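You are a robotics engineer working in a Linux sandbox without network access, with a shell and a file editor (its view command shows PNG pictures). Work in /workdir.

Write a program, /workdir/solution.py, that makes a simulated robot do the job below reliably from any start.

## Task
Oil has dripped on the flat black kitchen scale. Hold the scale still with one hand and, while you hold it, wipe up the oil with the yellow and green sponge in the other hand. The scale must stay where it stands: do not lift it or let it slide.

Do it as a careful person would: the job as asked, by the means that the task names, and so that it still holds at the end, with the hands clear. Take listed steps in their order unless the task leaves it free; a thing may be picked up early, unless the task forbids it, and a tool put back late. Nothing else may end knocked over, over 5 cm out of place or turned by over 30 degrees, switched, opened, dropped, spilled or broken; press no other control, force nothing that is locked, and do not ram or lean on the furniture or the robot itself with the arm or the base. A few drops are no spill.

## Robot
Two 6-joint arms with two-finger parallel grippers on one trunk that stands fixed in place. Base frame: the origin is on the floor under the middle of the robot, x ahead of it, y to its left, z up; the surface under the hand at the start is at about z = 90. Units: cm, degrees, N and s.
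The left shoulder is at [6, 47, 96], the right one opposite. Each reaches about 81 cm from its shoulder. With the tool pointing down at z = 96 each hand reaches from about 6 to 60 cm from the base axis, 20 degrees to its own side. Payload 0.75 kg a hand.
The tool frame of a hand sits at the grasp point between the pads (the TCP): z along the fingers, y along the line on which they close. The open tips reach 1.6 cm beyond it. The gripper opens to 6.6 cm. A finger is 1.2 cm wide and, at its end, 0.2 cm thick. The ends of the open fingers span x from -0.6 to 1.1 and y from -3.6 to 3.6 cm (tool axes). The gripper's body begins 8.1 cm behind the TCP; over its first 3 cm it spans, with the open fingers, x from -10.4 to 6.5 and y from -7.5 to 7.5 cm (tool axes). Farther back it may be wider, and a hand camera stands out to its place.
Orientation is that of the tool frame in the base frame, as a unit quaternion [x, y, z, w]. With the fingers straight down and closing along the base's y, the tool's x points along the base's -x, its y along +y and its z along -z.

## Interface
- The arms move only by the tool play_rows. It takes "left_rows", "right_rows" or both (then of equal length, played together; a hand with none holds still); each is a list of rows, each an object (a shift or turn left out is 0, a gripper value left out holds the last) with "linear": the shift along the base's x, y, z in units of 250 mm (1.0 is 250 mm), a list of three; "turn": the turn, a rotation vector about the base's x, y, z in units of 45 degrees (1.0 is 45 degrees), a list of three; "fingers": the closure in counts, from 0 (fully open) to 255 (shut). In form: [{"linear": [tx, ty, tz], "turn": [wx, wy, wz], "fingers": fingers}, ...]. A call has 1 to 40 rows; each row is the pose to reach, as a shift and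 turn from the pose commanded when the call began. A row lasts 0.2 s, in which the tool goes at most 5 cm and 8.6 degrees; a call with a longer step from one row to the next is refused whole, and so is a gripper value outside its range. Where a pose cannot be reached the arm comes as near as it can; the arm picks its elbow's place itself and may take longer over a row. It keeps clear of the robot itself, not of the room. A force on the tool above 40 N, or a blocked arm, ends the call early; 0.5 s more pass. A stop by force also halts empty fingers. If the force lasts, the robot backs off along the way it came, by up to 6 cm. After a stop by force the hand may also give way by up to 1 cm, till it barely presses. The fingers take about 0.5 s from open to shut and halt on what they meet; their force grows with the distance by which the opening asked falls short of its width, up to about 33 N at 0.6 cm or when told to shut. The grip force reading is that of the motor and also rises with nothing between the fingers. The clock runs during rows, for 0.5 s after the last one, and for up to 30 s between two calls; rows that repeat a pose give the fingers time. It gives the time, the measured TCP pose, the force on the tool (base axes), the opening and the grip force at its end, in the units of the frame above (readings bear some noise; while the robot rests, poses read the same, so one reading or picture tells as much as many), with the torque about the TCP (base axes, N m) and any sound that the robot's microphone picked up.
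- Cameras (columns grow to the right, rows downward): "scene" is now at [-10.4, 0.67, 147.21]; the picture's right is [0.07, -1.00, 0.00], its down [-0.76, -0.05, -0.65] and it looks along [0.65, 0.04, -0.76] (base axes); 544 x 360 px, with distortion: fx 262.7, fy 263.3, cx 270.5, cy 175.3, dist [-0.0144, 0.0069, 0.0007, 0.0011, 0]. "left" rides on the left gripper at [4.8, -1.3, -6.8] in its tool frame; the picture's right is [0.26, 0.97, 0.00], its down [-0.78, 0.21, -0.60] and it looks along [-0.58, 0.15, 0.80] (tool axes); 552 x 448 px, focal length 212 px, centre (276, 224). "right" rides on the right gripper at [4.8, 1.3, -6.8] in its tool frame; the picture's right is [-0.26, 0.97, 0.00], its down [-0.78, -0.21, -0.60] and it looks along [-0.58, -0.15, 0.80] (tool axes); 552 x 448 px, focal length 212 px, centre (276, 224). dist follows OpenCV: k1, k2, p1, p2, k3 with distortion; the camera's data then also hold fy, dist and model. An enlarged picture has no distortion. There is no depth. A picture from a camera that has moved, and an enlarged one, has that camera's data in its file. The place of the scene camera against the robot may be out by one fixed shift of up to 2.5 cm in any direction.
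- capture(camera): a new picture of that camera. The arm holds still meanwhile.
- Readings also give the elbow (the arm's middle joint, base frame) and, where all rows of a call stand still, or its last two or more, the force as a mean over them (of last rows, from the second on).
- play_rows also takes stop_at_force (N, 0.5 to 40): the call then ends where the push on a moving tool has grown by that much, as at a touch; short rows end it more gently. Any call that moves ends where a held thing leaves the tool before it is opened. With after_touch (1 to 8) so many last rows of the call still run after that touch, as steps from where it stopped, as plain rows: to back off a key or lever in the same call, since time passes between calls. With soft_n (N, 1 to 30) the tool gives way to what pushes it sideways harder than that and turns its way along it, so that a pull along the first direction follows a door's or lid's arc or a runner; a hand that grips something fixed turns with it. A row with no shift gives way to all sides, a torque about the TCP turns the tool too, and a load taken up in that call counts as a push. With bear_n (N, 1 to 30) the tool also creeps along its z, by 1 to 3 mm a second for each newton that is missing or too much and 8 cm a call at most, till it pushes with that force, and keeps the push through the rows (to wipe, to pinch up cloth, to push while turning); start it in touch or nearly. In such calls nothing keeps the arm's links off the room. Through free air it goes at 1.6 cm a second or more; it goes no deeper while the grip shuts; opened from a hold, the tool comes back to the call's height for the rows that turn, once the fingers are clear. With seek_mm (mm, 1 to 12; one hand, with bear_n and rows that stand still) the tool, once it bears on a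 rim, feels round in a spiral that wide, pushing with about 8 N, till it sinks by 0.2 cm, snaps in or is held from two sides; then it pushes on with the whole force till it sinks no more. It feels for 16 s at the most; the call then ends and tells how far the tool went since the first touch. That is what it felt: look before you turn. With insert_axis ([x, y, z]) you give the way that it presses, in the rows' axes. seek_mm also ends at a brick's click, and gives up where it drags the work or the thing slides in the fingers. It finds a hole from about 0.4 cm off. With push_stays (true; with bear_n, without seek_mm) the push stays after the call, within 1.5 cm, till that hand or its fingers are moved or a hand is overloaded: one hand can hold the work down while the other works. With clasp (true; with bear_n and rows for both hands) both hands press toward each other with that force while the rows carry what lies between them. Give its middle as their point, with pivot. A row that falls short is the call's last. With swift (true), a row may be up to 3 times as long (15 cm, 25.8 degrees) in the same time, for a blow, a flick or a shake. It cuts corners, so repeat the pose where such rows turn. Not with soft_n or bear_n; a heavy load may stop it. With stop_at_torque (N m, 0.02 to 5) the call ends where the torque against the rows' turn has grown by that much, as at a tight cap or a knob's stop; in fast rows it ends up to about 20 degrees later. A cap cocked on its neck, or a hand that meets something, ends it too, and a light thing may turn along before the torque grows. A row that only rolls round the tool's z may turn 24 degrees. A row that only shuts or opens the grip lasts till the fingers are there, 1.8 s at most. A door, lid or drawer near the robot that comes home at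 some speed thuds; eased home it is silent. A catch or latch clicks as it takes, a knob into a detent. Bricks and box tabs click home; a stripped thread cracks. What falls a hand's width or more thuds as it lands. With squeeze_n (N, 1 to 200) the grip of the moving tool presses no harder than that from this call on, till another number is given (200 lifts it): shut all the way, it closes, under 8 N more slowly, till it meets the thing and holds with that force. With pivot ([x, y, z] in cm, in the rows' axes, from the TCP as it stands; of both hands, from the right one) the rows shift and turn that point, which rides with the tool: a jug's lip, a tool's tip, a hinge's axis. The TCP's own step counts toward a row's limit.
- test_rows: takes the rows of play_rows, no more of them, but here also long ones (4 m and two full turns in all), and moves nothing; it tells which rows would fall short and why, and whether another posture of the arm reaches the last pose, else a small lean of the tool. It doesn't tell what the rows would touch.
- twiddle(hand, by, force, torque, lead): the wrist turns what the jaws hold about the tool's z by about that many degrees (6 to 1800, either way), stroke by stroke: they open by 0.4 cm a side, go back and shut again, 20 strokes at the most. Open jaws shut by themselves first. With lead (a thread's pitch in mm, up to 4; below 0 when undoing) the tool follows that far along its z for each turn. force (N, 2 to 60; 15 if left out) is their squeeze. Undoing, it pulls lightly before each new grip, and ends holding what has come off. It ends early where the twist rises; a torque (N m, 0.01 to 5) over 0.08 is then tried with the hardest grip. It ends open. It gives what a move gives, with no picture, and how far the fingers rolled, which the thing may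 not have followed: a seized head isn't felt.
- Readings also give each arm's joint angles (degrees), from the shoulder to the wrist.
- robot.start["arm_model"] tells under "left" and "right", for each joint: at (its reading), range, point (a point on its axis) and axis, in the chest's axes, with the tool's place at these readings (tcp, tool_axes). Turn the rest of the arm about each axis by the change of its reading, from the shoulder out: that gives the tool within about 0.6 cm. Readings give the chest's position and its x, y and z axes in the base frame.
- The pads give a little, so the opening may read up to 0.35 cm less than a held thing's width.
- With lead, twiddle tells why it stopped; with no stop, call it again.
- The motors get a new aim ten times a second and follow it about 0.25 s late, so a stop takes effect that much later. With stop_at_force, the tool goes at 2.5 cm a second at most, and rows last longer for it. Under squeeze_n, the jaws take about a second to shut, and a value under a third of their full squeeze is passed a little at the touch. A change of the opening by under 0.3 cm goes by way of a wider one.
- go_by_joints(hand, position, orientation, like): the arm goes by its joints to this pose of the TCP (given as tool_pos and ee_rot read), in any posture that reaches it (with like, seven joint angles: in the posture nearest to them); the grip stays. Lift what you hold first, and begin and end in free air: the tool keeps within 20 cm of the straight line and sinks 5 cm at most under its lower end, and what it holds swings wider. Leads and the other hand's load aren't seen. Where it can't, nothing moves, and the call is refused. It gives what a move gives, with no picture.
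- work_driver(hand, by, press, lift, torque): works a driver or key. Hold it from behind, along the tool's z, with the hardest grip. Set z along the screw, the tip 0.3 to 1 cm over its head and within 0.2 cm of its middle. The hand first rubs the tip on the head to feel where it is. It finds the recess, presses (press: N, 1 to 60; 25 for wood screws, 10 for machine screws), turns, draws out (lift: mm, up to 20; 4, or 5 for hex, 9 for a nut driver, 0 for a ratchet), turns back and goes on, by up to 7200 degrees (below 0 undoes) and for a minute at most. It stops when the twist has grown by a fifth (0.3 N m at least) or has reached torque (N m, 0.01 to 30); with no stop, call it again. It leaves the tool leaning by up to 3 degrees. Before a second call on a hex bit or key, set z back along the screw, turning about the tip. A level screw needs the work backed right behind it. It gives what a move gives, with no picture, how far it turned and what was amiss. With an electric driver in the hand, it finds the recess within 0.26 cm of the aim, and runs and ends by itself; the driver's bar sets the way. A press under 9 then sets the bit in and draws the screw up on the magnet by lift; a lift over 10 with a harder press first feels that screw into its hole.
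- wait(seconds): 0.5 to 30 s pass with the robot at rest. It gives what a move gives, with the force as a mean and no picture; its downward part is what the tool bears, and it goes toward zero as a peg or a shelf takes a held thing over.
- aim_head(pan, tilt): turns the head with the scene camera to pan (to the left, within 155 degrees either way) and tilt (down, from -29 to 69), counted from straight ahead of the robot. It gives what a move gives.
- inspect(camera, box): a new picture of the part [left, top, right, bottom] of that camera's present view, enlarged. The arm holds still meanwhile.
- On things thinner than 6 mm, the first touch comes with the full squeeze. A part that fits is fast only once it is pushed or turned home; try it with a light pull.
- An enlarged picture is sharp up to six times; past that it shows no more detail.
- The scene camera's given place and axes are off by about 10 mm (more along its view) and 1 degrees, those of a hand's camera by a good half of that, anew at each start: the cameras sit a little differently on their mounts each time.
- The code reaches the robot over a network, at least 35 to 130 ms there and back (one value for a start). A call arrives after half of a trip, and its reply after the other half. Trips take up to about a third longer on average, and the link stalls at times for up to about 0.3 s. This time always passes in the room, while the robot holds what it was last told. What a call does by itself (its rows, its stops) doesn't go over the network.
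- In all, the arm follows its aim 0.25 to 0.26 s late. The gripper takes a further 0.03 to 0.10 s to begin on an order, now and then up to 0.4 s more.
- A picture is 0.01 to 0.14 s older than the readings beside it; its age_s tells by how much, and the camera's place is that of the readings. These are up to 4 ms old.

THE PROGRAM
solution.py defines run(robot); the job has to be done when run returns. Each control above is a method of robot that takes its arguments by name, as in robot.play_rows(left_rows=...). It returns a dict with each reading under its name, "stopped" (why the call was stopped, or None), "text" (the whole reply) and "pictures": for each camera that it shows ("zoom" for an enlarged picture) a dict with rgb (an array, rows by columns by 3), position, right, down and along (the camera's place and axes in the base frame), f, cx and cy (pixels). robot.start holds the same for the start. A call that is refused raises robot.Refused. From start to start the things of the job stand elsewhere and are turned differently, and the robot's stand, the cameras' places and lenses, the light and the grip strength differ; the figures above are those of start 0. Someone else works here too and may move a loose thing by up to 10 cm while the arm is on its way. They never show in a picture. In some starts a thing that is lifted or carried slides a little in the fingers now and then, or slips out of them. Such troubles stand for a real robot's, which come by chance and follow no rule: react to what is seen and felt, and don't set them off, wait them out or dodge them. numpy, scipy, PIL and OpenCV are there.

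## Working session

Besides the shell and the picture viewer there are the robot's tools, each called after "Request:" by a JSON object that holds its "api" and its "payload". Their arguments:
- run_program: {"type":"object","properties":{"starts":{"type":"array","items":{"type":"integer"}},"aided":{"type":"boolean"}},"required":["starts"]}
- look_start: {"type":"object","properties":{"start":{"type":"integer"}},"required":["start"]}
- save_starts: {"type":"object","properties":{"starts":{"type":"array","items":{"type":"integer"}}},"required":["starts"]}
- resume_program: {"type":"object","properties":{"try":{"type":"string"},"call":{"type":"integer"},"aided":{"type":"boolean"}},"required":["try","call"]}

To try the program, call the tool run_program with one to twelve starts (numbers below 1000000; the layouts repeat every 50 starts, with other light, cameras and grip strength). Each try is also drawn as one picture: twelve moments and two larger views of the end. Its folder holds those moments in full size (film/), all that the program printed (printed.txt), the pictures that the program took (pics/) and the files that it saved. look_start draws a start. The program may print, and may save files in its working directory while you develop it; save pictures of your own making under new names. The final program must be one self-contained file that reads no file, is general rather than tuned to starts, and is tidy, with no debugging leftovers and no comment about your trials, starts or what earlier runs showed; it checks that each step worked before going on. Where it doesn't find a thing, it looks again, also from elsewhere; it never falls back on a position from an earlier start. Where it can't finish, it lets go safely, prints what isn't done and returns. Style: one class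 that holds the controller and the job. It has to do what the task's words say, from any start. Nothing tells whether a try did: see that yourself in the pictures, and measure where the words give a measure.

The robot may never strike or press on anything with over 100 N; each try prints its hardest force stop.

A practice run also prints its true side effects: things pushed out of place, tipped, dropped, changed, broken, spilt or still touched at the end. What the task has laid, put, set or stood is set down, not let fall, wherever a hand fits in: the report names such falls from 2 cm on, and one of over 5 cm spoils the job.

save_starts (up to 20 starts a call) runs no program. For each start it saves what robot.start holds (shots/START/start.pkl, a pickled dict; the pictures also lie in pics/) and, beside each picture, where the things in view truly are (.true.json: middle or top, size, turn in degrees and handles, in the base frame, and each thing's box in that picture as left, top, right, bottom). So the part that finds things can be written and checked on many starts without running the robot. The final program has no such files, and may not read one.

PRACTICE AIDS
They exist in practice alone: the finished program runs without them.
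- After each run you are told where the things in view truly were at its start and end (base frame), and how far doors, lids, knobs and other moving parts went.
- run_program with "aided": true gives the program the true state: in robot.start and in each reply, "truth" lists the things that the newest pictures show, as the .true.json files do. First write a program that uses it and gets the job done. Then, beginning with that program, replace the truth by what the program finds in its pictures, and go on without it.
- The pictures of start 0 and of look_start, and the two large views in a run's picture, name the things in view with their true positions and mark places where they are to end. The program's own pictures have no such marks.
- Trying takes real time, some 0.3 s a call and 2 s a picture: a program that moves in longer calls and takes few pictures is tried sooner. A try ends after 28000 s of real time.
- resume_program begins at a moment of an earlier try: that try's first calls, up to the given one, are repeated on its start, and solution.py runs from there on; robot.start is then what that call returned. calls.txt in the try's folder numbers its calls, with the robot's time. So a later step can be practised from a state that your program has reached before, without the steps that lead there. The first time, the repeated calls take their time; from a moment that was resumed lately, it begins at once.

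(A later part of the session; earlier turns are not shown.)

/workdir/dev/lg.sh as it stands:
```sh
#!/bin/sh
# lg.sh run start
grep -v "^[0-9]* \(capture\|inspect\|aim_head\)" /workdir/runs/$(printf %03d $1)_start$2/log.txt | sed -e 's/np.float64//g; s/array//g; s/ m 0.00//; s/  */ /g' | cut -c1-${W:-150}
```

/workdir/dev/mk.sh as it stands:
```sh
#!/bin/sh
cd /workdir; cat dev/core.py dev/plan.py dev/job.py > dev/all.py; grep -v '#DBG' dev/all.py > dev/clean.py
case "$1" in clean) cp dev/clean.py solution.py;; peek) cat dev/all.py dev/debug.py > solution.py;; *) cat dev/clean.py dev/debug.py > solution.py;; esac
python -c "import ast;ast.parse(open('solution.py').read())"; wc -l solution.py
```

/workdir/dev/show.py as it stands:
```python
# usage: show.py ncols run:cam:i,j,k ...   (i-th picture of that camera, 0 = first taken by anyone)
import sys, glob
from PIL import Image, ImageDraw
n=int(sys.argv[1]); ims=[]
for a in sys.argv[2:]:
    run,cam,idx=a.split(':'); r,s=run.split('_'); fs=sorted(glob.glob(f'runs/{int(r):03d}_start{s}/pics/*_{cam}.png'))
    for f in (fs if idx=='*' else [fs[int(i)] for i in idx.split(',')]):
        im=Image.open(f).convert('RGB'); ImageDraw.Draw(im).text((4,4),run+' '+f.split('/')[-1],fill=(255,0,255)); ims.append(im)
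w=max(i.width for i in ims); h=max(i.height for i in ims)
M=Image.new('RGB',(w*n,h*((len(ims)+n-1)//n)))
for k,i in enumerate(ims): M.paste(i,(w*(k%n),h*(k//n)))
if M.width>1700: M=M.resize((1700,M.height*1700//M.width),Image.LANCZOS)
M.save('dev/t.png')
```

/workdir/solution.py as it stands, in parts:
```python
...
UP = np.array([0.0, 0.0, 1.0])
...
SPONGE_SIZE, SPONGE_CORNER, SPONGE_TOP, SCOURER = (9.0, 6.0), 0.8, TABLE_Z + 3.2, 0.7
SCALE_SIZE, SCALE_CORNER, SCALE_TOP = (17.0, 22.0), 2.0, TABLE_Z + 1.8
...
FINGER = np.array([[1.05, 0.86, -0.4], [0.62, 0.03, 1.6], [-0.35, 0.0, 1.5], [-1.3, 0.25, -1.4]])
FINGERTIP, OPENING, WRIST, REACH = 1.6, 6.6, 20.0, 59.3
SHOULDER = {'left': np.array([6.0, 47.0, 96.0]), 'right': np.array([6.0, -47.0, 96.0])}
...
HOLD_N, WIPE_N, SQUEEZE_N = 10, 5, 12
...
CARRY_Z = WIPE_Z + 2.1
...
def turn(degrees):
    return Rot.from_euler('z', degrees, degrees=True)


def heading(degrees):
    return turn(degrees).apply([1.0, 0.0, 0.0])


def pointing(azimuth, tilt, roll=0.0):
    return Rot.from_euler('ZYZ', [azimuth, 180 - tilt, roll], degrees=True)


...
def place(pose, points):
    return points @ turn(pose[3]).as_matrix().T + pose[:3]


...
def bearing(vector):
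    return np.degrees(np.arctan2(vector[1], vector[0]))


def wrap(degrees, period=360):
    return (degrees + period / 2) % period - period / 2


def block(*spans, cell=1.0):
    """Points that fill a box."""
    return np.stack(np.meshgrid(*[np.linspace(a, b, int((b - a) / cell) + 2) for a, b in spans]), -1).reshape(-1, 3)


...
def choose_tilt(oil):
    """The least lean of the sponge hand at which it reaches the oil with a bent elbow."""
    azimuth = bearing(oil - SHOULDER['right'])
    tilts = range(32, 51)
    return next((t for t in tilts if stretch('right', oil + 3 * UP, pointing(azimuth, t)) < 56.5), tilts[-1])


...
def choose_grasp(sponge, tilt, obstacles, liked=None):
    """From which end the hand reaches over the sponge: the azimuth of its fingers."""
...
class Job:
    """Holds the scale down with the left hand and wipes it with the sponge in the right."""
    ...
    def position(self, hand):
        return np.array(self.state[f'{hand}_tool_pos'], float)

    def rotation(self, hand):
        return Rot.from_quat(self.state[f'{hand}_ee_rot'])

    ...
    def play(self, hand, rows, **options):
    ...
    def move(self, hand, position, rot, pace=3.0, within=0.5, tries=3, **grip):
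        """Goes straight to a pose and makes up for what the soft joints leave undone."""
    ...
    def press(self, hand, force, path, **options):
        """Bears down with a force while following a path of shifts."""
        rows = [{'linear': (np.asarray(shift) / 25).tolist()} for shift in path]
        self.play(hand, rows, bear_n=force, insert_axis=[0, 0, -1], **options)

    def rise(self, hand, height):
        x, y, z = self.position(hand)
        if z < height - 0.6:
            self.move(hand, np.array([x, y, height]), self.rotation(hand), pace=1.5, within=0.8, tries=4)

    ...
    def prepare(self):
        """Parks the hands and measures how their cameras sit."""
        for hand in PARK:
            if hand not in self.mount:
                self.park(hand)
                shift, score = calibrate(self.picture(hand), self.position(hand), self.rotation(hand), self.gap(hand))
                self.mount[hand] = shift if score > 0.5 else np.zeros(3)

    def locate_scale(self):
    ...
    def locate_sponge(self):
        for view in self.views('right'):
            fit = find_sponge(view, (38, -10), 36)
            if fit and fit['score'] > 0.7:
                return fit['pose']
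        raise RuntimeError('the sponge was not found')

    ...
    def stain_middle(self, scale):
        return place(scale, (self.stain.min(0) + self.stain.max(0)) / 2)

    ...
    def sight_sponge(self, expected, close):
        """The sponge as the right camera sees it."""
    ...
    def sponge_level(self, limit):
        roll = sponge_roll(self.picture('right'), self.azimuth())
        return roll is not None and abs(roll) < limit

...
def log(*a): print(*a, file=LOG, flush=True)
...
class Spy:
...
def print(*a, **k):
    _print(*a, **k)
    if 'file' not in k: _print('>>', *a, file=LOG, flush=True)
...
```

```bash
cd /workdir; for s in 13 23; do W=110 dev/lg.sh 12 $s | grep -v "^[0-9]* [0-9.]* move" ; done; python dev/show.py 4 '12_13:right:5,9,13,17' '12_13:zoom:0,1,2,3' '12_23:right:5,9,13,17'
```

```text
 T sponge [46.7, -8.6, 91.6] top 93.2 yaw 52
 calibrate (([ 0.36, 0.05, -0.86]), (1.0))
 calibrate (([ 0.73, -0.39, -0.33]), (1.0))
 fit_sponge [ 47.02 -10.98 95.17 51.06] tip [-0. 0.] sc 1.00 seen 1.00
 choose_grasp 51.05964010837149
== depth 0.6 side 1
 fit_sponge [45.79 -9.09 94.77 53.03] tip [-0.77 -1.13] sc 1.00 seen 1.00
 fit_sponge [45.98 -8.9 94.43 52.71] tip [-0.98 -0.96] sc 0.99 seen 1.00
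 fit_sponge [46.1 -8.86 94.14 52.51] tip [-1.13 -0.61] sc 0.99 seen 1.00
 tip [ 0. 0.12 -0.6 ]
 T sponge [47.3, -9.0, 91.6] top 93.2 yaw 55
 tip [-0.16 -0.65 -0.7 ]
 T sponge [47.7, -9.3, 91.6] top 93.2 yaw 58
 tip [-0.21 -1.24 -0.97]
 T sponge [48.5, -9.6, 91.7] top 93.3 yaw 60
 tip [-0.09 -2.14 -0.65]
 T sponge [48.5, -9.6, 91.7] top 93.3 yaw 59
 T sponge [48.5, -9.6, 91.6] top 93.2 yaw 59
== depth 1.3 side -1
 fit_sponge [ 48.52 -10.23 95.27 59.16] tip [-1.98 1.76] sc 1.00 seen 1.00
 fit_sponge [ 48.93 -10.4 94.93 59.41] tip [-2.47 1.63] sc 0.99 seen 1.00
 fit_sponge [ 49. -10.33 94.67 59.2 ] tip [-2.85 1.86] sc 0.98 seen 1.00
 T sponge [48.3, -9.5, 91.6] top 93.2 yaw 58
 tip [ 0.18 0.01 -2.13]
 T sponge [47.7, -9.0, 91.6] top 93.2 yaw 55
 tip [ 0.09 -0.82 -2.48]
 T sponge [47.3, -8.6, 91.9] top 93.8 yaw 55
 tip [ 0.24 -1.38 -1.28]
 T sponge [46.7, -8.2, 91.9] top 93.8 yaw 52
 tip [ 0.12 -2.02 -1.19]
 T sponge [46.9, -8.3, 91.6] top 93.2 yaw 51
== depth 2.0 side 1
 fit_sponge [46.64 -9.23 95.17 53.22] tip [-1.22 -0.45] sc 1.00 seen 1.00
 fit_sponge [46.21 -8.66 94.47 53.17] tip [-0.95 -0.89] sc 1.00 seen 1.00
 fit_sponge [46.27 -8.59 94.15 53.06] tip [-1.21 -0.62] sc 0.99 seen 1.00
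 tip [-0.27 0.23 -2.35]
 T sponge [47.7, -8.7, 91.6] top 93.2 yaw 53
 tip [-0.15 -0.79 -2.14]
 T sponge [48.2, -8.9, 91.6] top 93.2 yaw 53
 tip [ 0.09 -1.3 -1.93]
 T sponge [48.7, -9.2, 91.6] top 93.2 yaw 55
 tip [ 0.11 -1.94 -1.98]
 T sponge [48.8, -9.2, 91.6] top 93.2 yaw 55
== depth 0.6 side -1
 fit_sponge [48.81 -9.86 95.44 54.77] tip [-1.7 1.46] sc 1.00 seen 1.00
 fit_sponge [ 49.19 -10.01 94.94 54.94] tip [-2.29 1.54] sc 0.99 seen 1.00
 fit_sponge [49.29 -9.98 94.65 54.64] tip [-2.65 1.7 ] sc 0.98 seen 1.00
 T sponge [48.6, -9.1, 91.6] top 93.2 yaw 54
 tip [ 0.03 -0.02 -1.43]
 T sponge [48.2, -8.5, 91.6] top 93.2 yaw 50
 tip [ 0.06 -0.79 -1.87]
 T sponge [47.8, -8.2, 91.7] top 93.3 yaw 48
 tip [ 0.2 -1.33 -0.7 ]
 T sponge [47.2, -7.8, 91.8] top 93.5 yaw 46
 tip [ 0.17 -2.18 -0.41]
 T sponge [47.3, -7.8, 91.6] top 93.2 yaw 46
 T sponge [42.4, -19.8, 91.6] top 93.2 yaw -10
 calibrate (([-0.48, 0.49, 0.39]), (0.9519230769230769))
 calibrate (([-0.09, 0.25, 0.23]), (1.0))
 fit_sponge [ 42.33 -18.8 95.67 170.97] tip [ 0. -0.] sc 1.00 seen 1.00
 choose_grasp 350.97377752214913
== depth 0.6 side 1
 fit_sponge [ 41.72 -20.81 93.58 165.33] tip [-2.82 -1.84] sc 1.00 seen 1.00
 fit_sponge [ 41.93 -20.62 93.29 344.96] tip [-2.78 -1.01] sc 0.99 seen 1.00
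 fit_sponge [ 42.09 -20.5 93.15 344.85] tip [-2.9 -0.56] sc 0.99 seen 1.00
 T sponge [42.4, -19.9, 91.6] top 93.2 yaw -9
 tip [-0.08 0.1 -1.83]
 T sponge [42.3, -20.5, 91.6] top 93.2 yaw -6
 tip [-0.04 -0.68 -0.86]
 T sponge [42.2, -20.9, 91.7] top 93.4 yaw -5
 tip [-0.01 -1.15 -0.41]
 T sponge [42.1, -21.7, 91.7] top 93.4 yaw -3
 tip [ 0.01 -2.01 -0.37]
 T sponge [42.1, -21.6, 91.6] top 93.2 yaw -3
== depth 1.3 side -1
 fit_sponge [ 41.82 -22.8 93.72 171.62] tip [-2.99 -4.01] sc 1.00 seen 1.00
 fit_sponge [ 42.24 -22.98 93.61 351.61] tip [-3.97 -3.6 ] sc 1.00 seen 1.00
 fit_sponge [ 42.52 -22.85 93.46 351.33] tip [-4. -2.61] sc 0.99 seen 0.92
 tip [-0.43 0.27 -2.06]
 T sponge [42.4, -20.6, 91.6] top 93.2 yaw -3
 tip [-0.21 -0.93 -1.4 ]
 T sponge [42.6, -20.0, 91.6] top 93.2 yaw -3
 tip [-0.18 -1.52 -1.64]
 T sponge [42.8, -19.2, 91.6] top 93.2 yaw -4
 tip [-0.13 -2.33 -1.45]
== depth 2.0 side 1
 fit_sponge [ 41.75 -20.39 93.52 171.67] tip [-2.94 -0.5 ] sc 1.00 seen 0.79
 fit_sponge [ 42.36 -20.19 93.28 351.08] tip [-2.75 -1.21] sc 0.99 seen 1.00
 fit_sponge [ 42.49 -19.98 93.13 350.96] tip [-2.95 -0.67] sc 0.99 seen 1.00
 tip [-0.11 0.38 -2.66]
 T sponge [42.8, -19.9, 91.9] top 93.9 yaw -3
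 tip [-0.11 -0.54 -2.34]
 T sponge [42.8, -20.7, 92.1] top 94.3 yaw -1
 tip [-0.08 -1.26 -1.92]
 T sponge [42.8, -21.4, 92.2] top 94.3 yaw 1
 tip [-0.05 -1.95 -1.83]
 T sponge [42.8, -21.1, 91.6] top 93.2 yaw 1
== depth 0.6 side -1
 fit_sponge [ 42.57 -22.39 93.77 176.08] tip [-3.12 -4.29] sc 1.00 seen 1.00
 fit_sponge [ 42.98 -22.46 93.65 356.14] tip [-4. -3.8] sc 0.99 seen 1.00
 fit_sponge [ 43.24 -22.36 93.49 355.76] tip [-4.18 -2.95] sc 0.99 seen 0.93
 tip [-0.54 0.12 -1.39]
 T sponge [43.1, -20.2, 91.8] top 93.6 yaw 4
 tip [-0.11 -0.9 -0.72]
 T sponge [43.1, -19.5, 91.8] top 93.6 yaw 3
 tip [-0.11 -1.58 -0.77]
 T sponge [43.2, -18.9, 91.8] top 93.5 yaw 2
 tip [-0.23 -2.21 -0.88]
 T sponge [43.2, -19.0, 91.6] top 93.2 yaw 2
```

View /workdir/dev/t.png

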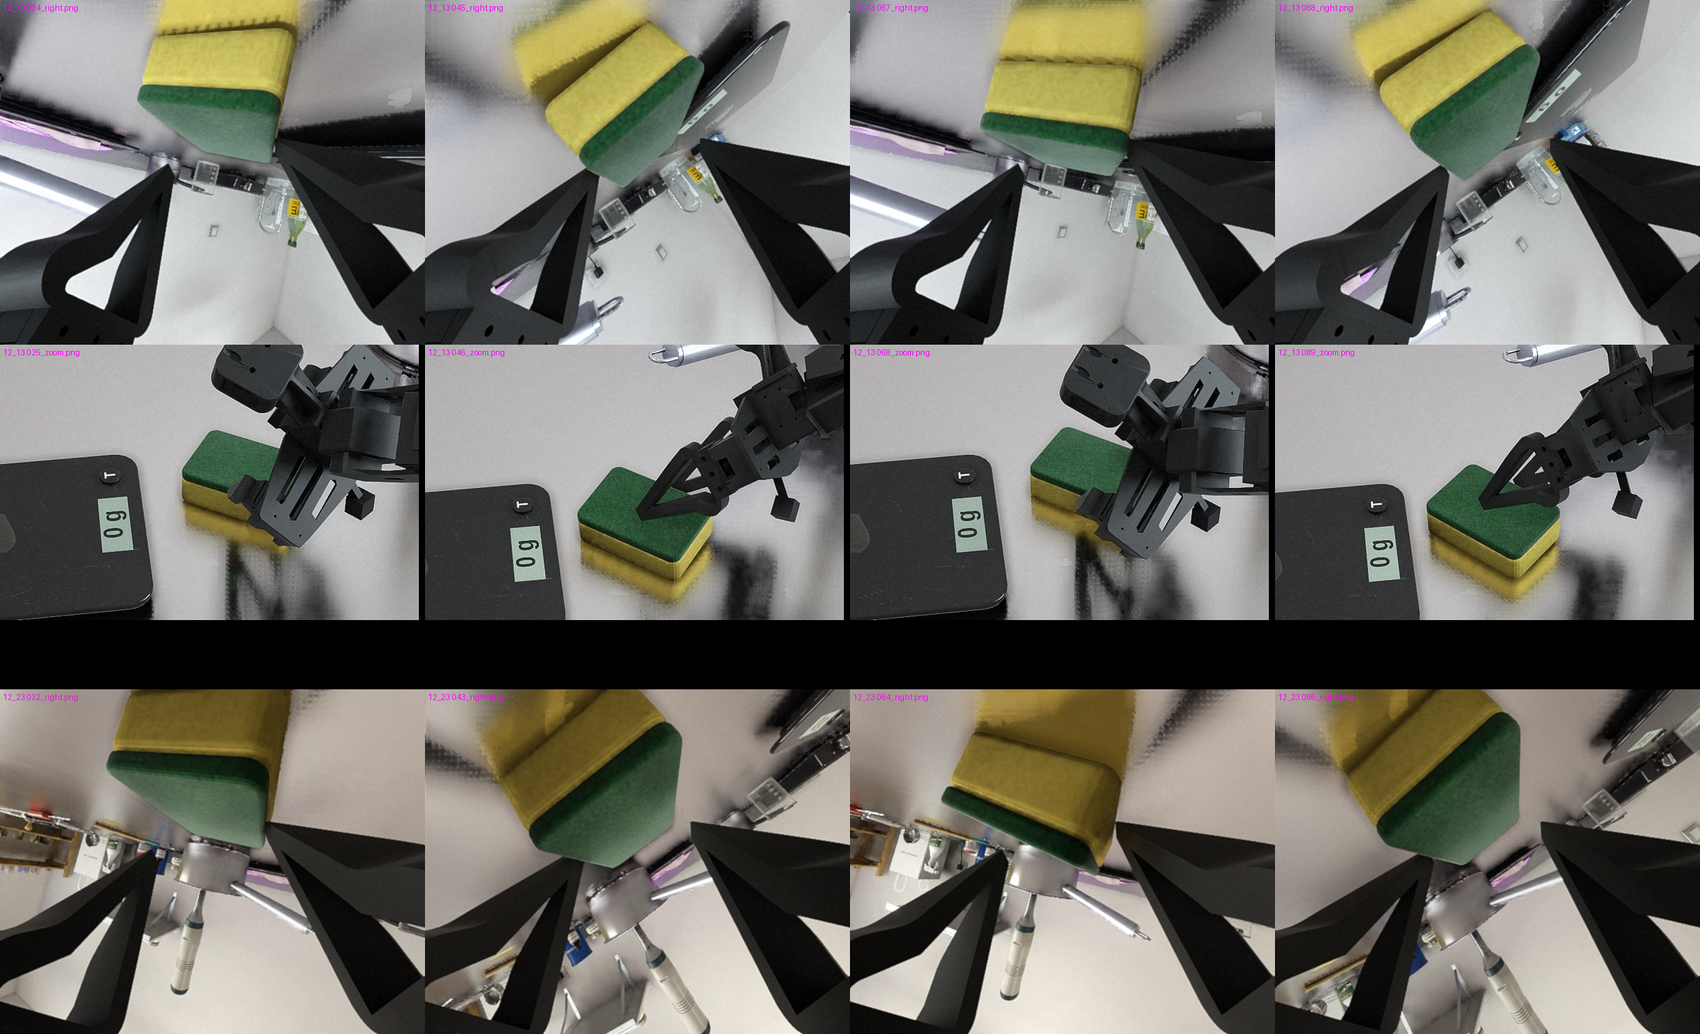

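```bash
cd /workdir; cat > dev/test_grip.py <<'EOF'


IN = [(1.2, 0.9, 20), (-0.5, 0.9, 20), (-1.2, -0.4, 20), (-1.6, -1.0, 10), (-2.2, -1.3, 0)]
OUT = [(-2.2, 0.3, 0), (-2.3, -0.4, 0), (-2.4, -1.0, 25), (-2.2, 0.6, 25), (3, 0.9, 25)]
AHEAD = 0.7

def tip_of(j, sponge, tag):
    side = sponge['side']; rot = j.rotation('right'); out = []
    for s in (side, -side):
        tip = j.position('right') + Rot.from_rotvec([*sponge['tip'], 0], degrees=True).apply(rot.apply([FINGER[1, 0], s * OPENING / 2, FINGERTIP]))
        out.append(turn(-sponge['pose'][3]).apply(tip - sponge['pose'][:3]) * [1, side, 1] - [0, 3, 0])
    log('      tip', tag, out[0], 'B z', out[1][2].round(2))

def glide(j, sponge, way, first):
    p0, r0 = (j.position('right'), j.rotation('right')) if first else j.beside(sponge, *way[0])
    for a, b in zip(way[:-1], way[1:]):
        rows = []
        for t in np.arange(1, 8) / 7:
            p, r = j.beside(sponge, *(np.array(a) + t * (np.array(b) - a)))
            rows.append({'linear': ((p - p0) / 25).tolist(), 'turn': ((r * r0.inv()).as_rotvec(degrees=True) / 45).tolist()})
        j.play('right', rows); p0, r0 = p, r
        tip_of(j, sponge, b)

def beside(self, sponge, height, aside, roll):
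    middle, azimuth = sponge['pose'][:3], sponge['pose'][3]
    ahead, left = heading(azimuth), heading(azimuth + 90)
    side = sponge['side']
    rot = Rot.from_rotvec(-side * roll * ahead, degrees=True) * pointing(azimuth, self.tilt)
    back = 0.9 * np.tan(np.radians(self.tilt)) * max(height - 1.2, 0) * (aside != 0.9 or height != 3 or roll != 25) * (roll != 25) - AHEAD
    fingertip = middle + side * (SPONGE_SIZE[1] / 2 + aside) * left + height * UP - back * ahead
    untip = Rot.from_rotvec([*-sponge['tip'], 0], degrees=True)
    return (fingertip - rot.apply([FINGER[1, 0], side * OPENING / 2, FINGERTIP]), untip * rot)
Job.beside = beside

def run(robot):
    j = Job(Spy(robot)); j.prepare(); j.locate_scale()
    j.scale = np.array([*j.scale_seen[:2], SCALE_TOP, j.scale_seen[3]]); j.tilt = choose_tilt(j.stain_middle(j.scale))
    scale = place(j.scale, block(*[(-side / 2, side / 2) for side in SCALE_SIZE], (0, 0)))
    pose = j.locate_sponge()
    pose[2:] = SPONGE_TOP, choose_grasp(pose, j.tilt, cKDTree(scale), None)
    side = 1 if (SHOULDER['right'] - pose[:3]) @ heading(pose[3] + 90) > 0 else -1
    sponge = {'pose': pose, 'tip': np.zeros(2), 'side': side}
    for cycle in range(3):
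        log('== cycle', cycle, 'side', sponge['side'], 'tilt', j.tilt, 'twist', wrap(pose[3] - bearing(pose[:3] - SHOULDER['right'])))
        j.move('right', *j.beside(sponge, 9, 0.9, 20), within=1.5)
        sponge = j.sight_sponge(sponge, close=False)
        for height in (4, 1.2):
            j.move('right', *j.beside(sponge, height, 0.9, 20), pace=1.2, within=0.6, tries=2)
            sponge = j.sight_sponge(sponge, close=True)
        tip_of(j, sponge, 'hover')
        glide(j, sponge, IN, True)
        if not j.sponge_level(10):
            log('!! not level')
        else:
            j.play('right', [{'fingers': 255}] * 3, squeeze_n=SQUEEZE_N)
            j.rise('right', CARRY_Z)
            (x, y, z), rot = j.beside(sponge, -2.2, 0.9, 0)
            j.move('right', np.array([x + 3, y + 5, CARRY_Z + 1]), turn(20) * rot, pace=2, within=2)
            j.move('right', np.array([x, y, CARRY_Z]), rot, pace=2, within=0.8)
            j.move('right', np.array([x, y, z + 0.6]), rot, pace=1, within=0.6)
            j.press('right', 2, np.zeros((6, 3)))
            j.play('right', [{'fingers': 0}] * 4)
            j.sponge_level(10)
        tip_of(j, sponge, 'open')
        glide(j, sponge, OUT, False)
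        if cycle == 1: sponge['side'] *= -1
EOF
dev/mk.sh peek; cat dev/test_grip.py >> solution.py
```

```text
729 solution.py
```

Request:
{"api": "run_program", "payload": {"starts": [13,23,0,29], "aided": true}}

```text
start 13: the program crashed; ended at 53 s after 39 calls; force stops 0; side effects: sponge is still touched; picture: runs/013_start13/film.png
truly, at the start (base frame, cm): sponge middle [46.7, -8.6, 91.6]; kitchen scale middle [43.9, 10.1, 90.9], turned 2.0 degrees; probe thermometer middle [58.0, -87.1, 90.9], turned -90.0 degrees; jug of lye solution middle [64.0, 35.0, 97.2], turned 110.0 degrees; spatula with a wooden handle middle [73.5, -68.5, 90.6], turned -178.0 degrees
truly, at the end (base frame, cm): sponge middle [41.9, -12.6, 105.6]; kitchen scale middle [43.9, 10.1, 90.9], turned 2.0 degrees; kitchen scale tare button middle [49.7, 1.7, 91.9], slid to -0.0 (shut 0.0, open 0.2); cordless stick blender middle [67.5, -33.5, 108.5], turned -90.0 degrees; saucepan of soap batter middle [68.5, -26.5, 96.3], turned -90.0 degrees; splash goggles middle [56.6, 54.1, 91.9], turned -87.0 degrees; jug of lye solution middle [64.0, 35.0, 97.2], turned 110.0 degrees
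truly, parts that move: kitchen scale tare button slides from 0 (shut) to 2 (open) mm: -0 at the start, -0 to -0 on the way, -0 at the end
Traceback (most recent call last):
  File "solution.py", line 775, in run
    sponge = j.sight_sponge(sponge, close=False)
  File "solution.py", line 542, in sight_sponge
    raise RuntimeError('the sponge does not lie where it was expected')
RuntimeError: the sponge does not lie where it was expected

start 23: the program crashed; ended at 48 s after 37 calls; force stops 0; side effects: sponge is still touched; picture: runs/013_start23/film.png
truly, at the start (base frame, cm): sponge middle [42.4, -19.8, 91.6]; kitchen scale middle [49.1, 10.5, 90.9], turned 60.0 degrees; kitchen scale tare button middle [59.3, 11.0, 91.9], slid to -0.0 (shut 0.0, open 0.2); probe thermometer middle [63.0, -87.1, 90.9], turned -90.0 degrees
truly, at the end (base frame, cm): sponge middle [34.5, -18.8, 105.0]; kitchen scale middle [49.1, 10.5, 90.9], turned 60.0 degrees; cordless stick blender middle [72.5, -33.5, 108.5], turned -90.0 degrees; kitchen scale tare button middle [59.3, 11.0, 91.9], slid to -0.0 (shut 0.0, open 0.2); splash goggles middle [61.6, 54.1, 91.9], turned -87.0 degrees; saucepan of soap batter middle [73.5, -26.4, 96.3], turned -90.0 degrees; jug of lye solution middle [69.0, 35.0, 97.2], turned 110.0 degrees
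truly, parts that move: kitchen scale tare button slides from 0 (shut) to 2 (open) mm: -0 at the start, -0 to -0 on the way, -0 at the end
Traceback (most recent call last):
  File "solution.py", line 775, in run
    sponge = j.sight_sponge(sponge, close=False)
  File "solution.py", line 542, in sight_sponge
    raise RuntimeError('the sponge does not lie where it was expected')
RuntimeError: the sponge does not lie where it was expected

start 0: the program crashed; ended at 56 s after 39 calls; force stops 0; side effects: sponge tipped; sponge is still touched; picture: runs/013_start0/film.png
truly, at the start (base frame, cm): sponge middle [47.0, -7.9, 91.6]; kitchen scale middle [43.0, 10.0, 90.9], turned -90.0 degrees; kitchen scale tare button middle [34.4, 4.5, 91.9], slid to -0.0 (shut 0.0, open 0.2); probe thermometer middle [58.0, -87.1, 90.9], turned -90.0 degrees; spatula with a wooden handle middle [73.5, -68.5, 90.6], turned -178.0 degrees
truly, at the end (base frame, cm): sponge middle [47.7, -14.6, 104.0]; kitchen scale middle [43.0, 10.0, 90.9], turned -90.0 degrees; kitchen scale tare button middle [34.4, 4.5, 91.9], slid to -0.0 (shut 0.0, open 0.2); cordless stick blender middle [67.5, -33.5, 108.5], turned -91.0 degrees; saucepan of soap batter middle [68.7, -26.4, 96.3], turned -91.0 degrees; splash goggles middle [56.6, 54.1, 91.9], turned -87.0 degrees; jug of lye solution middle [64.0, 35.0, 97.2], turned 110.0 degrees
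truly, parts that move: kitchen scale tare button slides from 0 (shut) to 2 (open) mm: -0 at the start, -0 to -0 on the way, -0 at the end
Traceback (most recent call last):
  File "solution.py", line 775, in run
    sponge = j.sight_sponge(sponge, close=False)
  File "solution.py", line 542, in sight_sponge
    raise RuntimeError('the sponge does not lie where it was expected')
RuntimeError: the sponge does not lie where it was expected

start 29: the program ran to its end; ended at 126 s after 84 calls; force stops 0; side effects: sponge tipped; sponge is still touched; picture: runs/013_start29/film.png
truly, at the start (base frame, cm): sponge middle [27.2, -22.3, 91.6]; kitchen scale middle [41.6, -0.4, 90.9], turned -51.0 degrees; kitchen scale tare button middle [38.5, -10.1, 91.9], slid to -0.0 (shut 0.0, open 0.2); cordless stick blender middle [67.5, -43.5, 108.5], turned -90.0 degrees; saucepan of soap batter middle [68.5, -36.5, 96.3], turned -90.0 degrees; jug of lye solution middle [64.0, 25.0, 97.2], turned 110.0 degrees
truly, at the end (base frame, cm): sponge middle [27.8, -20.8, 96.7]; kitchen scale middle [41.6, -0.4, 90.9], turned -51.0 degrees; kitchen scale tare button middle [38.5, -10.1, 91.9], slid to -0.0 (shut 0.0, open 0.2); splash goggles middle [56.6, 44.1, 91.9], turned -87.0 degrees; jug of lye solution middle [64.0, 25.0, 97.2], turned 110.0 degrees; lid middle [68.0, 49.0, 113.3], turned -70.0 degrees; bottle of olive oil middle [68.0, 49.0, 101.9], turned -70.0 degrees
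truly, parts that move: kitchen scale tare button slides from 0 (shut) to 2 (open) mm: -0 at the start, -0 to -0 on the way, -0 at the end
```

```bash
cd /workdir; for s in 13 23 0 29; do echo "#### $s"; W=110 dev/lg.sh 13 $s | sed -n '/== cycle/,$p' | grep -v "^[0-9]* [0-9.]* move\|fit_sponge\|^[0-9]* [0-9.]* r " | head -n 70; done | head -n 190
```

```text
#### 13
== cycle 0 side 1 tilt 44 twist 10.317828619506912
 tip hover [0.43 1. 1.39] B z 3.64
 tip (-0.5, 0.9, 20) [1.15 0.83 0.24] B z 2.52
 T sponge [46.8, -8.7, 91.6] top 93.2 yaw 51
 tip (-1.2, -0.4, 20) [ 1.2 -0.17 -0.48] B z 1.78
 T sponge [47.0, -8.9, 91.6] top 93.2 yaw 51
 tip (-1.6, -1.0, 10) [ 0.87 -0.6 -1.36] B z -0.19
 T sponge [47.1, -9.0, 91.6] top 93.2 yaw 51
 tip (-2.2, -1.3, 0) [ 0.92 -0.98 -1.99] B z -1.99
 sponge_roll 0.9219570153547352
 T sponge [47.2, -9.0, 91.7] top 93.3 yaw 53
 T sponge [47.2, -9.2, 91.8] top 93.7 yaw 51
 T sponge [47.2, -8.9, 93.3] top 95.3 yaw 53
 T sponge [48.5, -3.0, 96.4] top 98.4 yaw 72
 T sponge [48.5, -3.1, 94.6] top 96.5 yaw 73
 T sponge [45.8, -7.9, 92.1] top 94.1 yaw 53
 T sponge [45.6, -7.9, 93.7] top 95.7 yaw 53
 T sponge [45.4, -7.9, 92.9] top 95.1 yaw 54
 T sponge [45.5, -8.0, 92.1] top 94.2 yaw 53
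 T sponge [45.6, -8.1, 91.8] top 93.7 yaw 53
31 40.6 press r [45.85 -8.38 94.11] st 43.3 F [-4.8, -2.9, 6.3] gap 2.64 11.5 - 
 T sponge [45.6, -8.0, 91.7] top 93.5 yaw 53
 T sponge [45.7, -8.0, 91.6] top 93.2 yaw 53
 sponge_roll 0.7137145406126137
 tip open [ 0.77 0.8 -1.65] B z -1.63
 T sponge [46.1, -8.5, 91.6] top 93.2 yaw 52
 tip (-2.3, -0.4, 0) [ 0.62 0.12 -2.37] B z -2.35
 T sponge [46.8, -8.7, 92.5] top 95.0 yaw 50
 tip (-2.4, -1.0, 25) [ 0.75 -0.72 -3.43] B z -0.67
 T sponge [45.6, -7.9, 92.4] top 94.9 yaw 50
 tip (-2.2, 0.6, 25) [ 0.64 0.8 -3.54] B z -0.72
 T sponge [45.3, -7.8, 96.3] top 99.1 yaw 57
 tip (3, 0.9, 25) [0.46 1.13 0.45] B z 3.25
== cycle 1 side 1 tilt 44 twist 10.317828619506912
 T sponge [41.9, -12.6, 105.6] top 108.4 yaw 56
#### 23
== cycle 0 side -1 tilt 50 twist -46.63020910417663
 tip hover [0.4 1.14 1.31] B z 3.59
 tip (-0.5, 0.9, 20) [ 0.81 0.9 -0.49] B z 1.79
 T sponge [42.4, -19.5, 91.6] top 93.2 yaw -8
 tip (-1.2, -0.4, 20) [ 0.73 -0.09 -1.63] B z 0.59
 T sponge [42.4, -19.0, 91.6] top 93.2 yaw -3
 tip (-1.6, -1.0, 10) [ 0.79 -0.73 -1.94] B z -0.86
 T sponge [42.5, -18.8, 91.6] top 93.2 yaw -4
 tip (-2.2, -1.3, 0) [ 0.82 -0.9 -2.61] B z -2.65
 sponge_roll 1.792032510207406
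 T sponge [42.7, -18.5, 91.7] top 93.3 yaw -5
 T sponge [42.7, -18.5, 93.7] top 95.6 yaw -6
 T sponge [42.8, -18.5, 95.5] top 97.4 yaw -6
 T sponge [44.8, -15.6, 96.3] top 98.1 yaw 14
 T sponge [42.2, -20.0, 96.2] top 98.1 yaw -5
 T sponge [42.0, -20.3, 95.9] top 97.9 yaw -6
 T sponge [42.0, -20.5, 93.2] top 95.1 yaw -6
 T sponge [42.0, -20.5, 92.1] top 94.0 yaw -6
29 36.7 press r [ 42.43 -21.65 92.73] st 37.7 F [-1.6, -1.2, 6.9] gap 3.31 9.9 - 
 T sponge [42.0, -20.4, 91.8] top 93.6 yaw -6
 T sponge [42.1, -20.5, 91.6] top 93.2 yaw -6
 sponge_roll 2.1153971753163034
 tip open [ 0.71 1. -2.33] B z -2.34
 T sponge [42.1, -20.2, 91.6] top 93.2 yaw -7
 tip (-2.3, -0.4, 0) [ 0.64 0.63 -2.63] B z -2.69
 T sponge [42.2, -19.9, 92.4] top 94.7 yaw -8
 tip (-2.4, -1.0, 25) [ 0.92 -0.15 -3.22] B z -0.6
 T sponge [41.7, -21.1, 92.4] top 94.8 yaw -8
 tip (-2.2, 0.6, 25) [ 0.7 1.07 -3.22] B z -0.56
 T sponge [41.5, -21.5, 96.7] top 99.5 yaw -16
 tip (3, 0.9, 25) [0.43 1.6 1.02] B z 3.62
== cycle 1 side -1 tilt 50 twist -46.63020910417663
 T sponge [34.5, -18.8, 105.0] top 107.9 yaw -13
#### 0
== cycle 0 side 1 tilt 46 twist 58.79924438175371
 tip hover [0.49 0.9 1.43] B z 3.7
 tip (-0.5, 0.9, 20) [ 0.88 0.89 -0.51] B z 1.72
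 T sponge [47.1, -7.9, 91.6] top 93.2 yaw -80
 tip (-1.2, -0.4, 20) [ 0.95 -0.08 -1.52] B z 0.66
 T sponge [47.6, -7.9, 91.7] top 93.3 yaw -83
 tip (-1.6, -1.0, 10) [ 0.98 -0.7 -1.98] B z -0.88
 T sponge [47.9, -7.9, 91.6] top 93.2 yaw -84
 tip (-2.2, -1.3, 0) [ 0.88 -0.94 -2.55] B z -2.58
 sponge_roll -0.0628782470237752
 T sponge [48.0, -7.9, 91.6] top 93.3 yaw -82
 T sponge [47.8, -8.0, 92.7] top 94.7 yaw -81
 T sponge [48.3, -7.8, 95.2] top 97.0 yaw -82
 T sponge [48.2, -4.5, 98.3] top 100.2 yaw -63
 T sponge [47.7, -4.4, 96.8] top 98.7 yaw -62
 T sponge [45.7, -8.3, 93.0] top 94.9 yaw -81
 T sponge [46.2, -8.4, 94.8] top 96.7 yaw -82
 T sponge [46.2, -8.5, 93.8] top 95.8 yaw -82
 T sponge [46.4, -8.5, 93.1] top 95.0 yaw -82
 T sponge [46.2, -8.4, 92.4] top 94.3 yaw -82
31 43.4 press r [46.12 -8.27 92.84] st 50.1 F [-10.4, -6.9, 2.6] gap 3.32 10.5 - 
 T sponge [46.2, -8.4, 91.8] top 93.5 yaw -82
 T sponge [46.2, -8.3, 91.6] top 93.2 yaw -83
 sponge_roll -0.20046078577053095
 tip open [ 0.79 0.86 -2.21] B z -2.17
 T sponge [46.5, -8.2, 91.6] top 93.2 yaw -83
 tip (-2.3, -0.4, 0) [ 0.87 0.42 -2.77] B z -2.78
 T sponge [46.6, -8.0, 92.5] top 94.9 yaw -80
 tip (-2.4, -1.0, 25) [ 0.9 -0.24 -3.29] B z -0.63
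 T sponge [45.6, -8.4, 92.5] top 94.9 yaw -82
 tip (-2.2, 0.6, 25) [ 0.64 0.8 -3.3 ] B z -0.59
 T sponge [45.3, -8.1, 95.3] top 100.5 yaw -42
 tip (3, 0.9, 25) [0.62 1.6 0.42] B z 2.99
== cycle 1 side 1 tilt 46 twist 58.79924438175371
 T sponge [47.7, -14.6, 104.0] top 109.2 yaw -57
 T sponge [47.6, -14.6, 104.0] top 109.2 yaw -59
#### 29
== cycle 0 side 1 tilt 32 twist 27.792592824383604
 tip hover [0.96 0.79 1.37] B z 3.71
 tip (-0.5, 0.9, 20) [ 0.63 0.88 -0.49] B z 1.77
 tip (-1.2, -0.4, 20) [ 0.6 -0.15 -1.42] B z 0.83
 T sponge [27.3, -22.3, 91.6] top 93.2 yaw 78
 tip (-1.6, -1.0, 10) [ 0.41 -0.6 -2.09] B z -0.99
 T sponge [27.5, -22.3, 91.6] top 93.2 yaw 76
 tip (-2.2, -1.3, 0) [ 0.39 -0.94 -2.68] B z -2.72
 sponge_roll 3.5044138367862274
 T sponge [27.6, -22.3, 91.7] top 93.4 yaw 78
 T sponge [27.6, -22.4, 93.3] top 95.3 yaw 78
 T sponge [27.6, -22.3, 94.4] top 96.4 yaw 78
 T sponge [29.0, -16.9, 96.2] top 98.3 yaw -84
 T sponge [26.1, -21.5, 94.0] top 96.0 yaw 80
 T sponge [25.8, -21.8, 92.5] top 94.6 yaw 78
28 38.6 press r [ 25.77 -21.23 94.41] st 27.0 F [2.5, 3.0, 5.0] gap 2.72 9.9 - 
 T sponge [25.8, -21.7, 92.3] top 94.4 yaw 79
 T sponge [25.8, -21.6, 91.6] top 93.2 yaw 76
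 sponge_roll 4.5440759391401
 tip open [ 0.66 0.94 -1.6 ] B z -1.46
 T sponge [26.1, -21.7, 91.6] top 93.2 yaw 79
 tip (-2.3, -0.4, 0) [ 0.4 0.55 -1.85] B z -1.73
 T sponge [27.8, -22.6, 92.3] top 94.6 yaw 75
 tip (-2.4, -1.0, 25) [ 0.64 -0.44 -2.35] B z 0.47
 T sponge [26.4, -22.2, 92.5] top 95.1 yaw 77
 tip (-2.2, 0.6, 25) [ 0.75 1.14 -2.1 ] B z 0.77
 T sponge [26.4, -21.3, 91.6] top 93.2 yaw -87
 tip (3, 0.9, 25) [0.35 1.55 2.58] B z 5.44
== cycle 1 side 1 tilt 32 twist 27.792592824383604
 tip hover [0.37 0.92 1.39] B z 3.56
 tip (-0.5, 0.9, 20) [ 0.84 0.94 -0.4 ] B z 1.85
 tip (-1.2, -0.4, 20) [ 0.61 0.06 -1.5 ] B z 0.7
 T sponge [26.7, -21.2, 91.6] top 93.2 yaw -88
 tip (-1.6, -1.0, 10) [ 0.53 -0.5 -2.11] B z -0.99
 T sponge [26.9, -21.3, 91.6] top 93.2 yaw 89
 tip (-2.2, -1.3, 0) [ 0.53 -0.71 -2.6 ] B z -2.65
 sponge_roll 3.4010727990083467
 T sponge [27.1, -21.2, 91.7] top 93.4 yaw -90
 T sponge [27.0, -21.4, 93.3] top 95.3 yaw 89
 T sponge [27.2, -21.2, 94.5] top 96.5 yaw 89
 T sponge [28.5, -16.3, 96.4] top 98.4 yaw -71
 T sponge [25.8, -20.9, 93.9] top 95.9 yaw -90
 T sponge [25.3, -21.3, 92.6] top 94.6 yaw -90
53 77.5 press r [ 25.18 -20.66 94.36] st 28.5 F [4.2, 2.8, 5.6] gap 2.72 10.0 - 
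 T sponge [25.3, -21.2, 92.4] top 94.4 yaw 89
 T sponge [25.2, -21.2, 91.6] top 93.2 yaw 89
 sponge_roll 4.46221185157745
 tip open [ 0.66 0.97 -1.41] B z -1.33
 T sponge [25.5, -21.2, 91.6] top 93.2 yaw -90
 tip (-2.3, -0.4, 0) [ 0.43 0.61 -1.66] B z -1.57
 T sponge [26.6, -21.3, 91.7] top 93.5 yaw 89
 tip (-2.4, -1.0, 25) [ 0.66 -0.36 -1.91] B z 0.85
 T sponge [26.8, -21.3, 91.6] top 93.2 yaw 89
 tip (-2.2, 0.6, 25) [ 0.57 1.11 -1.78] B z 1.03
 tip (3, 0.9, 25) [0.33 1.73 2.72] B z 5.49
== cycle 2 side -1 tilt 32 twist 27.792592824383604
 tip hover [0.65 0.99 1.38] B z 3.54
 tip (-0.5, 0.9, 20) [ 0.8 0.79 -0.5 ] B z 1.75
 T sponge [26.1, -21.4, 91.6] top 93.2 yaw -88
 tip (-1.2, -0.4, 20) [ 0.75 -0.54 -2.01] B z 0.35
 T sponge [25.6, -21.4, 91.6] top 93.2 yaw -87
 tip (-1.6, -1.0, 10) [ 0.87 -1.15 -2.5 ] B z -1.21
 T sponge [25.2, -21.4, 91.6] top 93.2 yaw -87
 tip (-2.2, -1.3, 0) [ 0.83 -1.49 -3.19] B z -3.02
 sponge_roll -7.495456460559296
 T sponge [25.0, -21.4, 91.7] top 93.3 yaw -87
 T sponge [24.8, -21.8, 95.3] top 96.9 yaw -89
 T sponge [30.6, -16.7, 97.8] top 99.8 yaw -68
 T sponge [27.8, -21.4, 95.4] top 97.2 yaw -89
 T sponge [27.4, -21.6, 93.7] top 95.6 yaw -89
```

```bash
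cd /workdir; python - <<'EOF'
s=open('dev/test_grip.py').read()
s=s.replace("IN = [(1.2, 0.9, 20), (-0.5, 0.9, 20), (-1.2, -0.4, 20), (-1.6, -1.0, 10), (-2.2, -1.3, 0)]","IN = [(1.2, 0.9, 20), (-0.5, 0.9, 20), (-1.0, -0.6, 20), (-1.4, -1.2, 10), (-2.0, -1.5, 0)]")
a=s.index("            (x, y, z), rot = j.beside(sponge, -2.2, 0.9, 0)"); b=s.index("        if cycle == 1")
s=s[:a]+'''            p, rot = j.beside(sponge, -2.3, 0.3, 0)
            j.move('right', np.array([p[0] + 3, p[1] + 5, CARRY_Z + 1]), turn(20) * rot, pace=2, within=2)
            az = sponge['pose'][3]
            nose = sponge['pose'][:3] + 4.5 * heading(az) - 3.2 * UP
            dip = Rot.from_rotvec(18 * heading(az + 90), degrees=True)
            p, rot = nose + dip.apply(p - nose), dip * rot
            j.move('right', p + 2.5 * UP, rot, pace=2, within=1)
            j.move('right', p, rot, pace=0.8, within=0.4)
            tip_of(j, sponge, 'down')
            j.play('right', [{'fingers': 0}] * 4)
            log('      opened')
        j.rise('right', 98)
'''+s[b:]
open('dev/test_grip.py','w').write(s)
EOF
dev/mk.sh peek; cat dev/test_grip.py >> solution.py
cat > dev/cyc.py <<'EOF'
import sys,glob,re
for d in sorted(glob.glob(f'/workdir/runs/{int(sys.argv[1]):03d}_*')):
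    print('##',d.split('/')[-1]); T=None; line=''
    for l in open(d+'/log.txt'):
        if 'T sponge' in l:
            m=re.search(r'\[(.*)\] top (\S+) yaw (\S+)',l); T=[*map(float,m.group(1).split(',')),float(m.group(2)),float(m.group(3))]; mx=max(mx,T[3]) if line else 0
        elif '== cycle' in l:
            if line: print(line,'| end',T,'max',mx)
            line=' '.join(l.split()[2:7])+f" tw {float(l.split()[-1]):.0f}"; mx=0; T0=T
        elif 'tip (-1.0' in l or 'tip (-2.0' in l:
            v=re.search(r'\[(.*)\]',l).group(1).split(); line+=f' | {float(v[1]):.1f},{float(v[2]):.1f}'
        elif 'sponge_roll' in l: line+=f" mv {((T[0]-T0[0])**2+(T[1]-T0[1])**2)**.5:.1f} dyaw {(T[4]-T0[4]+90)%180-90:.0f} max {mx} roll {l.split()[1][:4]}"
        elif 'tip down' in l:
            v=re.search(r'\[(.*)\]',l).group(1).split(); line+=f' | down d {float(v[2]):.1f} c {T[2]} top {T[3]}'
        elif 'opened' in l: line+=f' -> {T[3]}'; mx=0
    print(line,'| end',T,'max',mx)
EOF
```

```text
729 solution.py
```

Request:
{"api": "run_program", "payload": {"starts": [13,23,0,29,2,7], "aided": true}}

```text
start 13: the program ran to its end; ended at 118 s after 83 calls; force stops 0; side effects: none; picture: runs/014_start13/film.png
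truly, at the start (base frame, cm): sponge middle [46.7, -8.6, 91.6]; kitchen scale middle [43.9, 10.1, 90.9], turned 2.0 degrees; probe thermometer middle [58.0, -87.1, 90.9], turned -90.0 degrees; jug of lye solution middle [64.0, 35.0, 97.2], turned 110.0 degrees; spatula with a wooden handle middle [73.5, -68.5, 90.6], turned -178.0 degrees
truly, at the end (base frame, cm): sponge middle [40.5, -9.7, 91.6]; kitchen scale middle [43.7, 11.0, 90.9], turned 0.0 degrees; kitchen scale tare button middle [49.2, 2.4, 91.9], slid to -0.0 (shut 0.0, open 0.2); splash goggles middle [56.6, 54.1, 91.9], turned -87.0 degrees; jug of lye solution middle [64.0, 35.0, 97.2], turned 110.0 degrees; saucepan of soap batter middle [68.5, -26.5, 96.3], turned -90.0 degrees; cordless stick blender middle [67.5, -33.5, 108.5], turned -90.0 degrees; lab beaker middle [80.0, 15.2, 94.7], turned -90.0 degrees
truly, parts that move: kitchen scale tare button slides from 0 (shut) to 2 (open) mm: -0 at the start, -0 to -0 on the way, -0 at the end

start 23: the program ran to its end; ended at 88 s after 66 calls; force stops 0; side effects: sponge tipped; picture: runs/014_start23/film.png
truly, at the start (base frame, cm): sponge middle [42.4, -19.8, 91.6]; kitchen scale middle [49.1, 10.5, 90.9], turned 60.0 degrees; kitchen scale tare button middle [59.3, 11.0, 91.9], slid to -0.0 (shut 0.0, open 0.2); probe thermometer middle [63.0, -87.1, 90.9], turned -90.0 degrees
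truly, at the end (base frame, cm): sponge middle [42.7, -24.9, 93.1]; kitchen scale middle [49.1, 10.5, 90.9], turned 60.0 degrees; saucepan of soap batter middle [73.5, -26.4, 96.3], turned -90.0 degrees; cordless stick blender middle [72.5, -33.5, 108.5], turned -90.0 degrees; kitchen scale tare button middle [59.3, 11.0, 91.9], slid to -0.0 (shut 0.0, open 0.2); splash goggles middle [61.6, 54.1, 91.9], turned -87.0 degrees; jug of lye solution middle [69.0, 35.0, 97.2], turned 110.0 degrees
truly, parts that move: kitchen scale tare button slides from 0 (shut) to 2 (open) mm: -0 at the start, -0 to -0 on the way, -0 at the end

start 0: the program ran to its end; ended at 103 s after 73 calls; force stops 0; side effects: stick blender tipped; spilled 11 ml or g; stick blender was pushed out of place; something was spilt; picture: runs/014_start0/film.png
truly, at the start (base frame, cm): sponge middle [47.0, -7.9, 91.6]; kitchen scale middle [43.0, 10.0, 90.9], turned -90.0 degrees; kitchen scale tare button middle [34.4, 4.5, 91.9], slid to -0.0 (shut 0.0, open 0.2); probe thermometer middle [58.0, -87.1, 90.9], turned -90.0 degrees; spatula with a wooden handle middle [73.5, -68.5, 90.6], turned -178.0 degrees
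truly, at the end (base frame, cm): sponge middle [45.9, -8.9, 91.6]; kitchen scale middle [43.0, 10.0, 90.9], turned -90.0 degrees; cordless stick blender middle [63.7, -16.4, 98.2], turned 3.0 degrees; kitchen scale tare button middle [34.4, 4.5, 91.9], slid to -0.0 (shut 0.0, open 0.2); saucepan of soap batter middle [68.1, -27.3, 96.3], turned -86.0 degrees; splash goggles middle [56.6, 54.1, 91.9], turned -87.0 degrees; jug of lye solution middle [64.0, 35.0, 97.2], turned 110.0 degrees; lab beaker middle [80.0, 15.2, 94.7], turned -90.0 degrees
truly, parts that move: kitchen scale tare button slides from 0 (shut) to 2 (open) mm: -0 at the start, -0 to -0 on the way, -0 at the end

start 29: the program ran to its end; ended at 87 s after 61 calls; force stops 0; side effects: none; picture: runs/014_start29/film.png
truly, at the start (base frame, cm): sponge middle [27.2, -22.3, 91.6]; kitchen scale middle [41.6, -0.4, 90.9], turned -51.0 degrees; kitchen scale tare button middle [38.5, -10.1, 91.9], slid to -0.0 (shut 0.0, open 0.2); cordless stick blender middle [67.5, -43.5, 108.5], turned -90.0 degrees; saucepan of soap batter middle [68.5, -36.5, 96.3], turned -90.0 degrees; jug of lye solution middle [64.0, 25.0, 97.2], turned 110.0 degrees
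truly, at the end (base frame, cm): sponge middle [27.0, -23.0, 93.5]; kitchen scale middle [41.6, -0.4, 90.9], turned -51.0 degrees; kitchen scale tare button middle [38.5, -10.1, 91.9], slid to -0.0 (shut 0.0, open 0.2); splash goggles middle [56.6, 44.1, 91.9], turned -87.0 degrees; jug of lye solution middle [64.0, 25.0, 97.2], turned 110.0 degrees; lid middle [68.0, 49.0, 113.3], turned -70.0 degrees; bottle of olive oil middle [68.0, 49.0, 101.9], turned -70.0 degrees
truly, parts that move: kitchen scale tare button slides from 0 (shut) to 2 (open) mm: -0 at the start, -0 to -0 on the way, -0 at the end

start 2: the program crashed; ended at 40 s after 32 calls; force stops 0; side effects: sponge is still touched; picture: runs/014_start2/film.png
truly, at the start (base frame, cm): sponge middle [46.9, -18.8, 91.6]; kitchen scale middle [42.0, 3.3, 90.9], turned -40.0 degrees; probe thermometer middle [58.0, -92.1, 90.9], turned -90.0 degrees; jug of lye solution middle [64.0, 30.0, 97.2], turned 110.0 degrees
truly, at the end (base frame, cm): sponge middle [42.8, -18.3, 103.5]; kitchen scale middle [42.0, 3.3, 90.9], turned -40.0 degrees; kitchen scale tare button middle [40.7, -6.8, 91.9], slid to -0.0 (shut 0.0, open 0.2); cordless stick blender middle [67.5, -38.5, 108.5], turned -90.0 degrees; saucepan of soap batter middle [68.5, -31.5, 96.3], turned -90.0 degrees; splash goggles middle [56.6, 49.1, 91.9], turned -87.0 degrees; jug of lye solution middle [64.0, 30.0, 97.2], turned 110.0 degrees; lid middle [68.0, 54.0, 113.3], turned -70.0 degrees
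truly, parts that move: kitchen scale tare button slides from 0 (shut) to 2 (open) mm: -0 at the start, -0 to -0 on the way, -0 at the end
Traceback (most recent call last):
  File "solution.py", line 775, in run
    sponge = j.sight_sponge(sponge, close=False)
  File "solution.py", line 542, in sight_sponge
    raise RuntimeError('the sponge does not lie where it was expected')
RuntimeError: the sponge does not lie where it was expected

start 7: the program ran to its end; ended at 91 s after 65 calls; force stops 0; side effects: sponge tipped; picture: runs/014_start7/film.png
truly, at the start (base frame, cm): sponge middle [41.4, -10.7, 91.6]; kitchen scale middle [42.8, 7.0, 90.9], turned 168.0 degrees; kitchen scale tare button middle [39.3, 16.6, 91.9], slid to -0.0 (shut 0.0, open 0.2); jug of lye solution middle [64.0, 30.0, 97.2], turned 110.0 degrees; splash goggles middle [56.6, 49.1, 91.9], turned -87.0 degrees
truly, at the end (base frame, cm): sponge middle [42.1, -15.3, 93.3]; kitchen scale middle [42.8, 7.0, 90.9], turned 168.0 degrees; kitchen scale tare button middle [39.3, 16.6, 91.9], slid to -0.0 (shut 0.0, open 0.2); saucepan of soap batter middle [68.5, -31.4, 96.3], turned -90.0 degrees; splash goggles middle [56.6, 49.1, 91.9], turned -87.0 degrees; cordless stick blender middle [67.5, -38.5, 108.5], turned -90.0 degrees; jug of lye solution middle [64.0, 30.0, 97.2], turned 110.0 degrees; lab beaker middle [80.0, 10.2, 94.7], turned -90.0 degrees
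truly, parts that move: kitchen scale tare button slides from 0 (shut) to 2 (open) mm: -0 at the start, -0 to -0 on the way, -0 at the end
```

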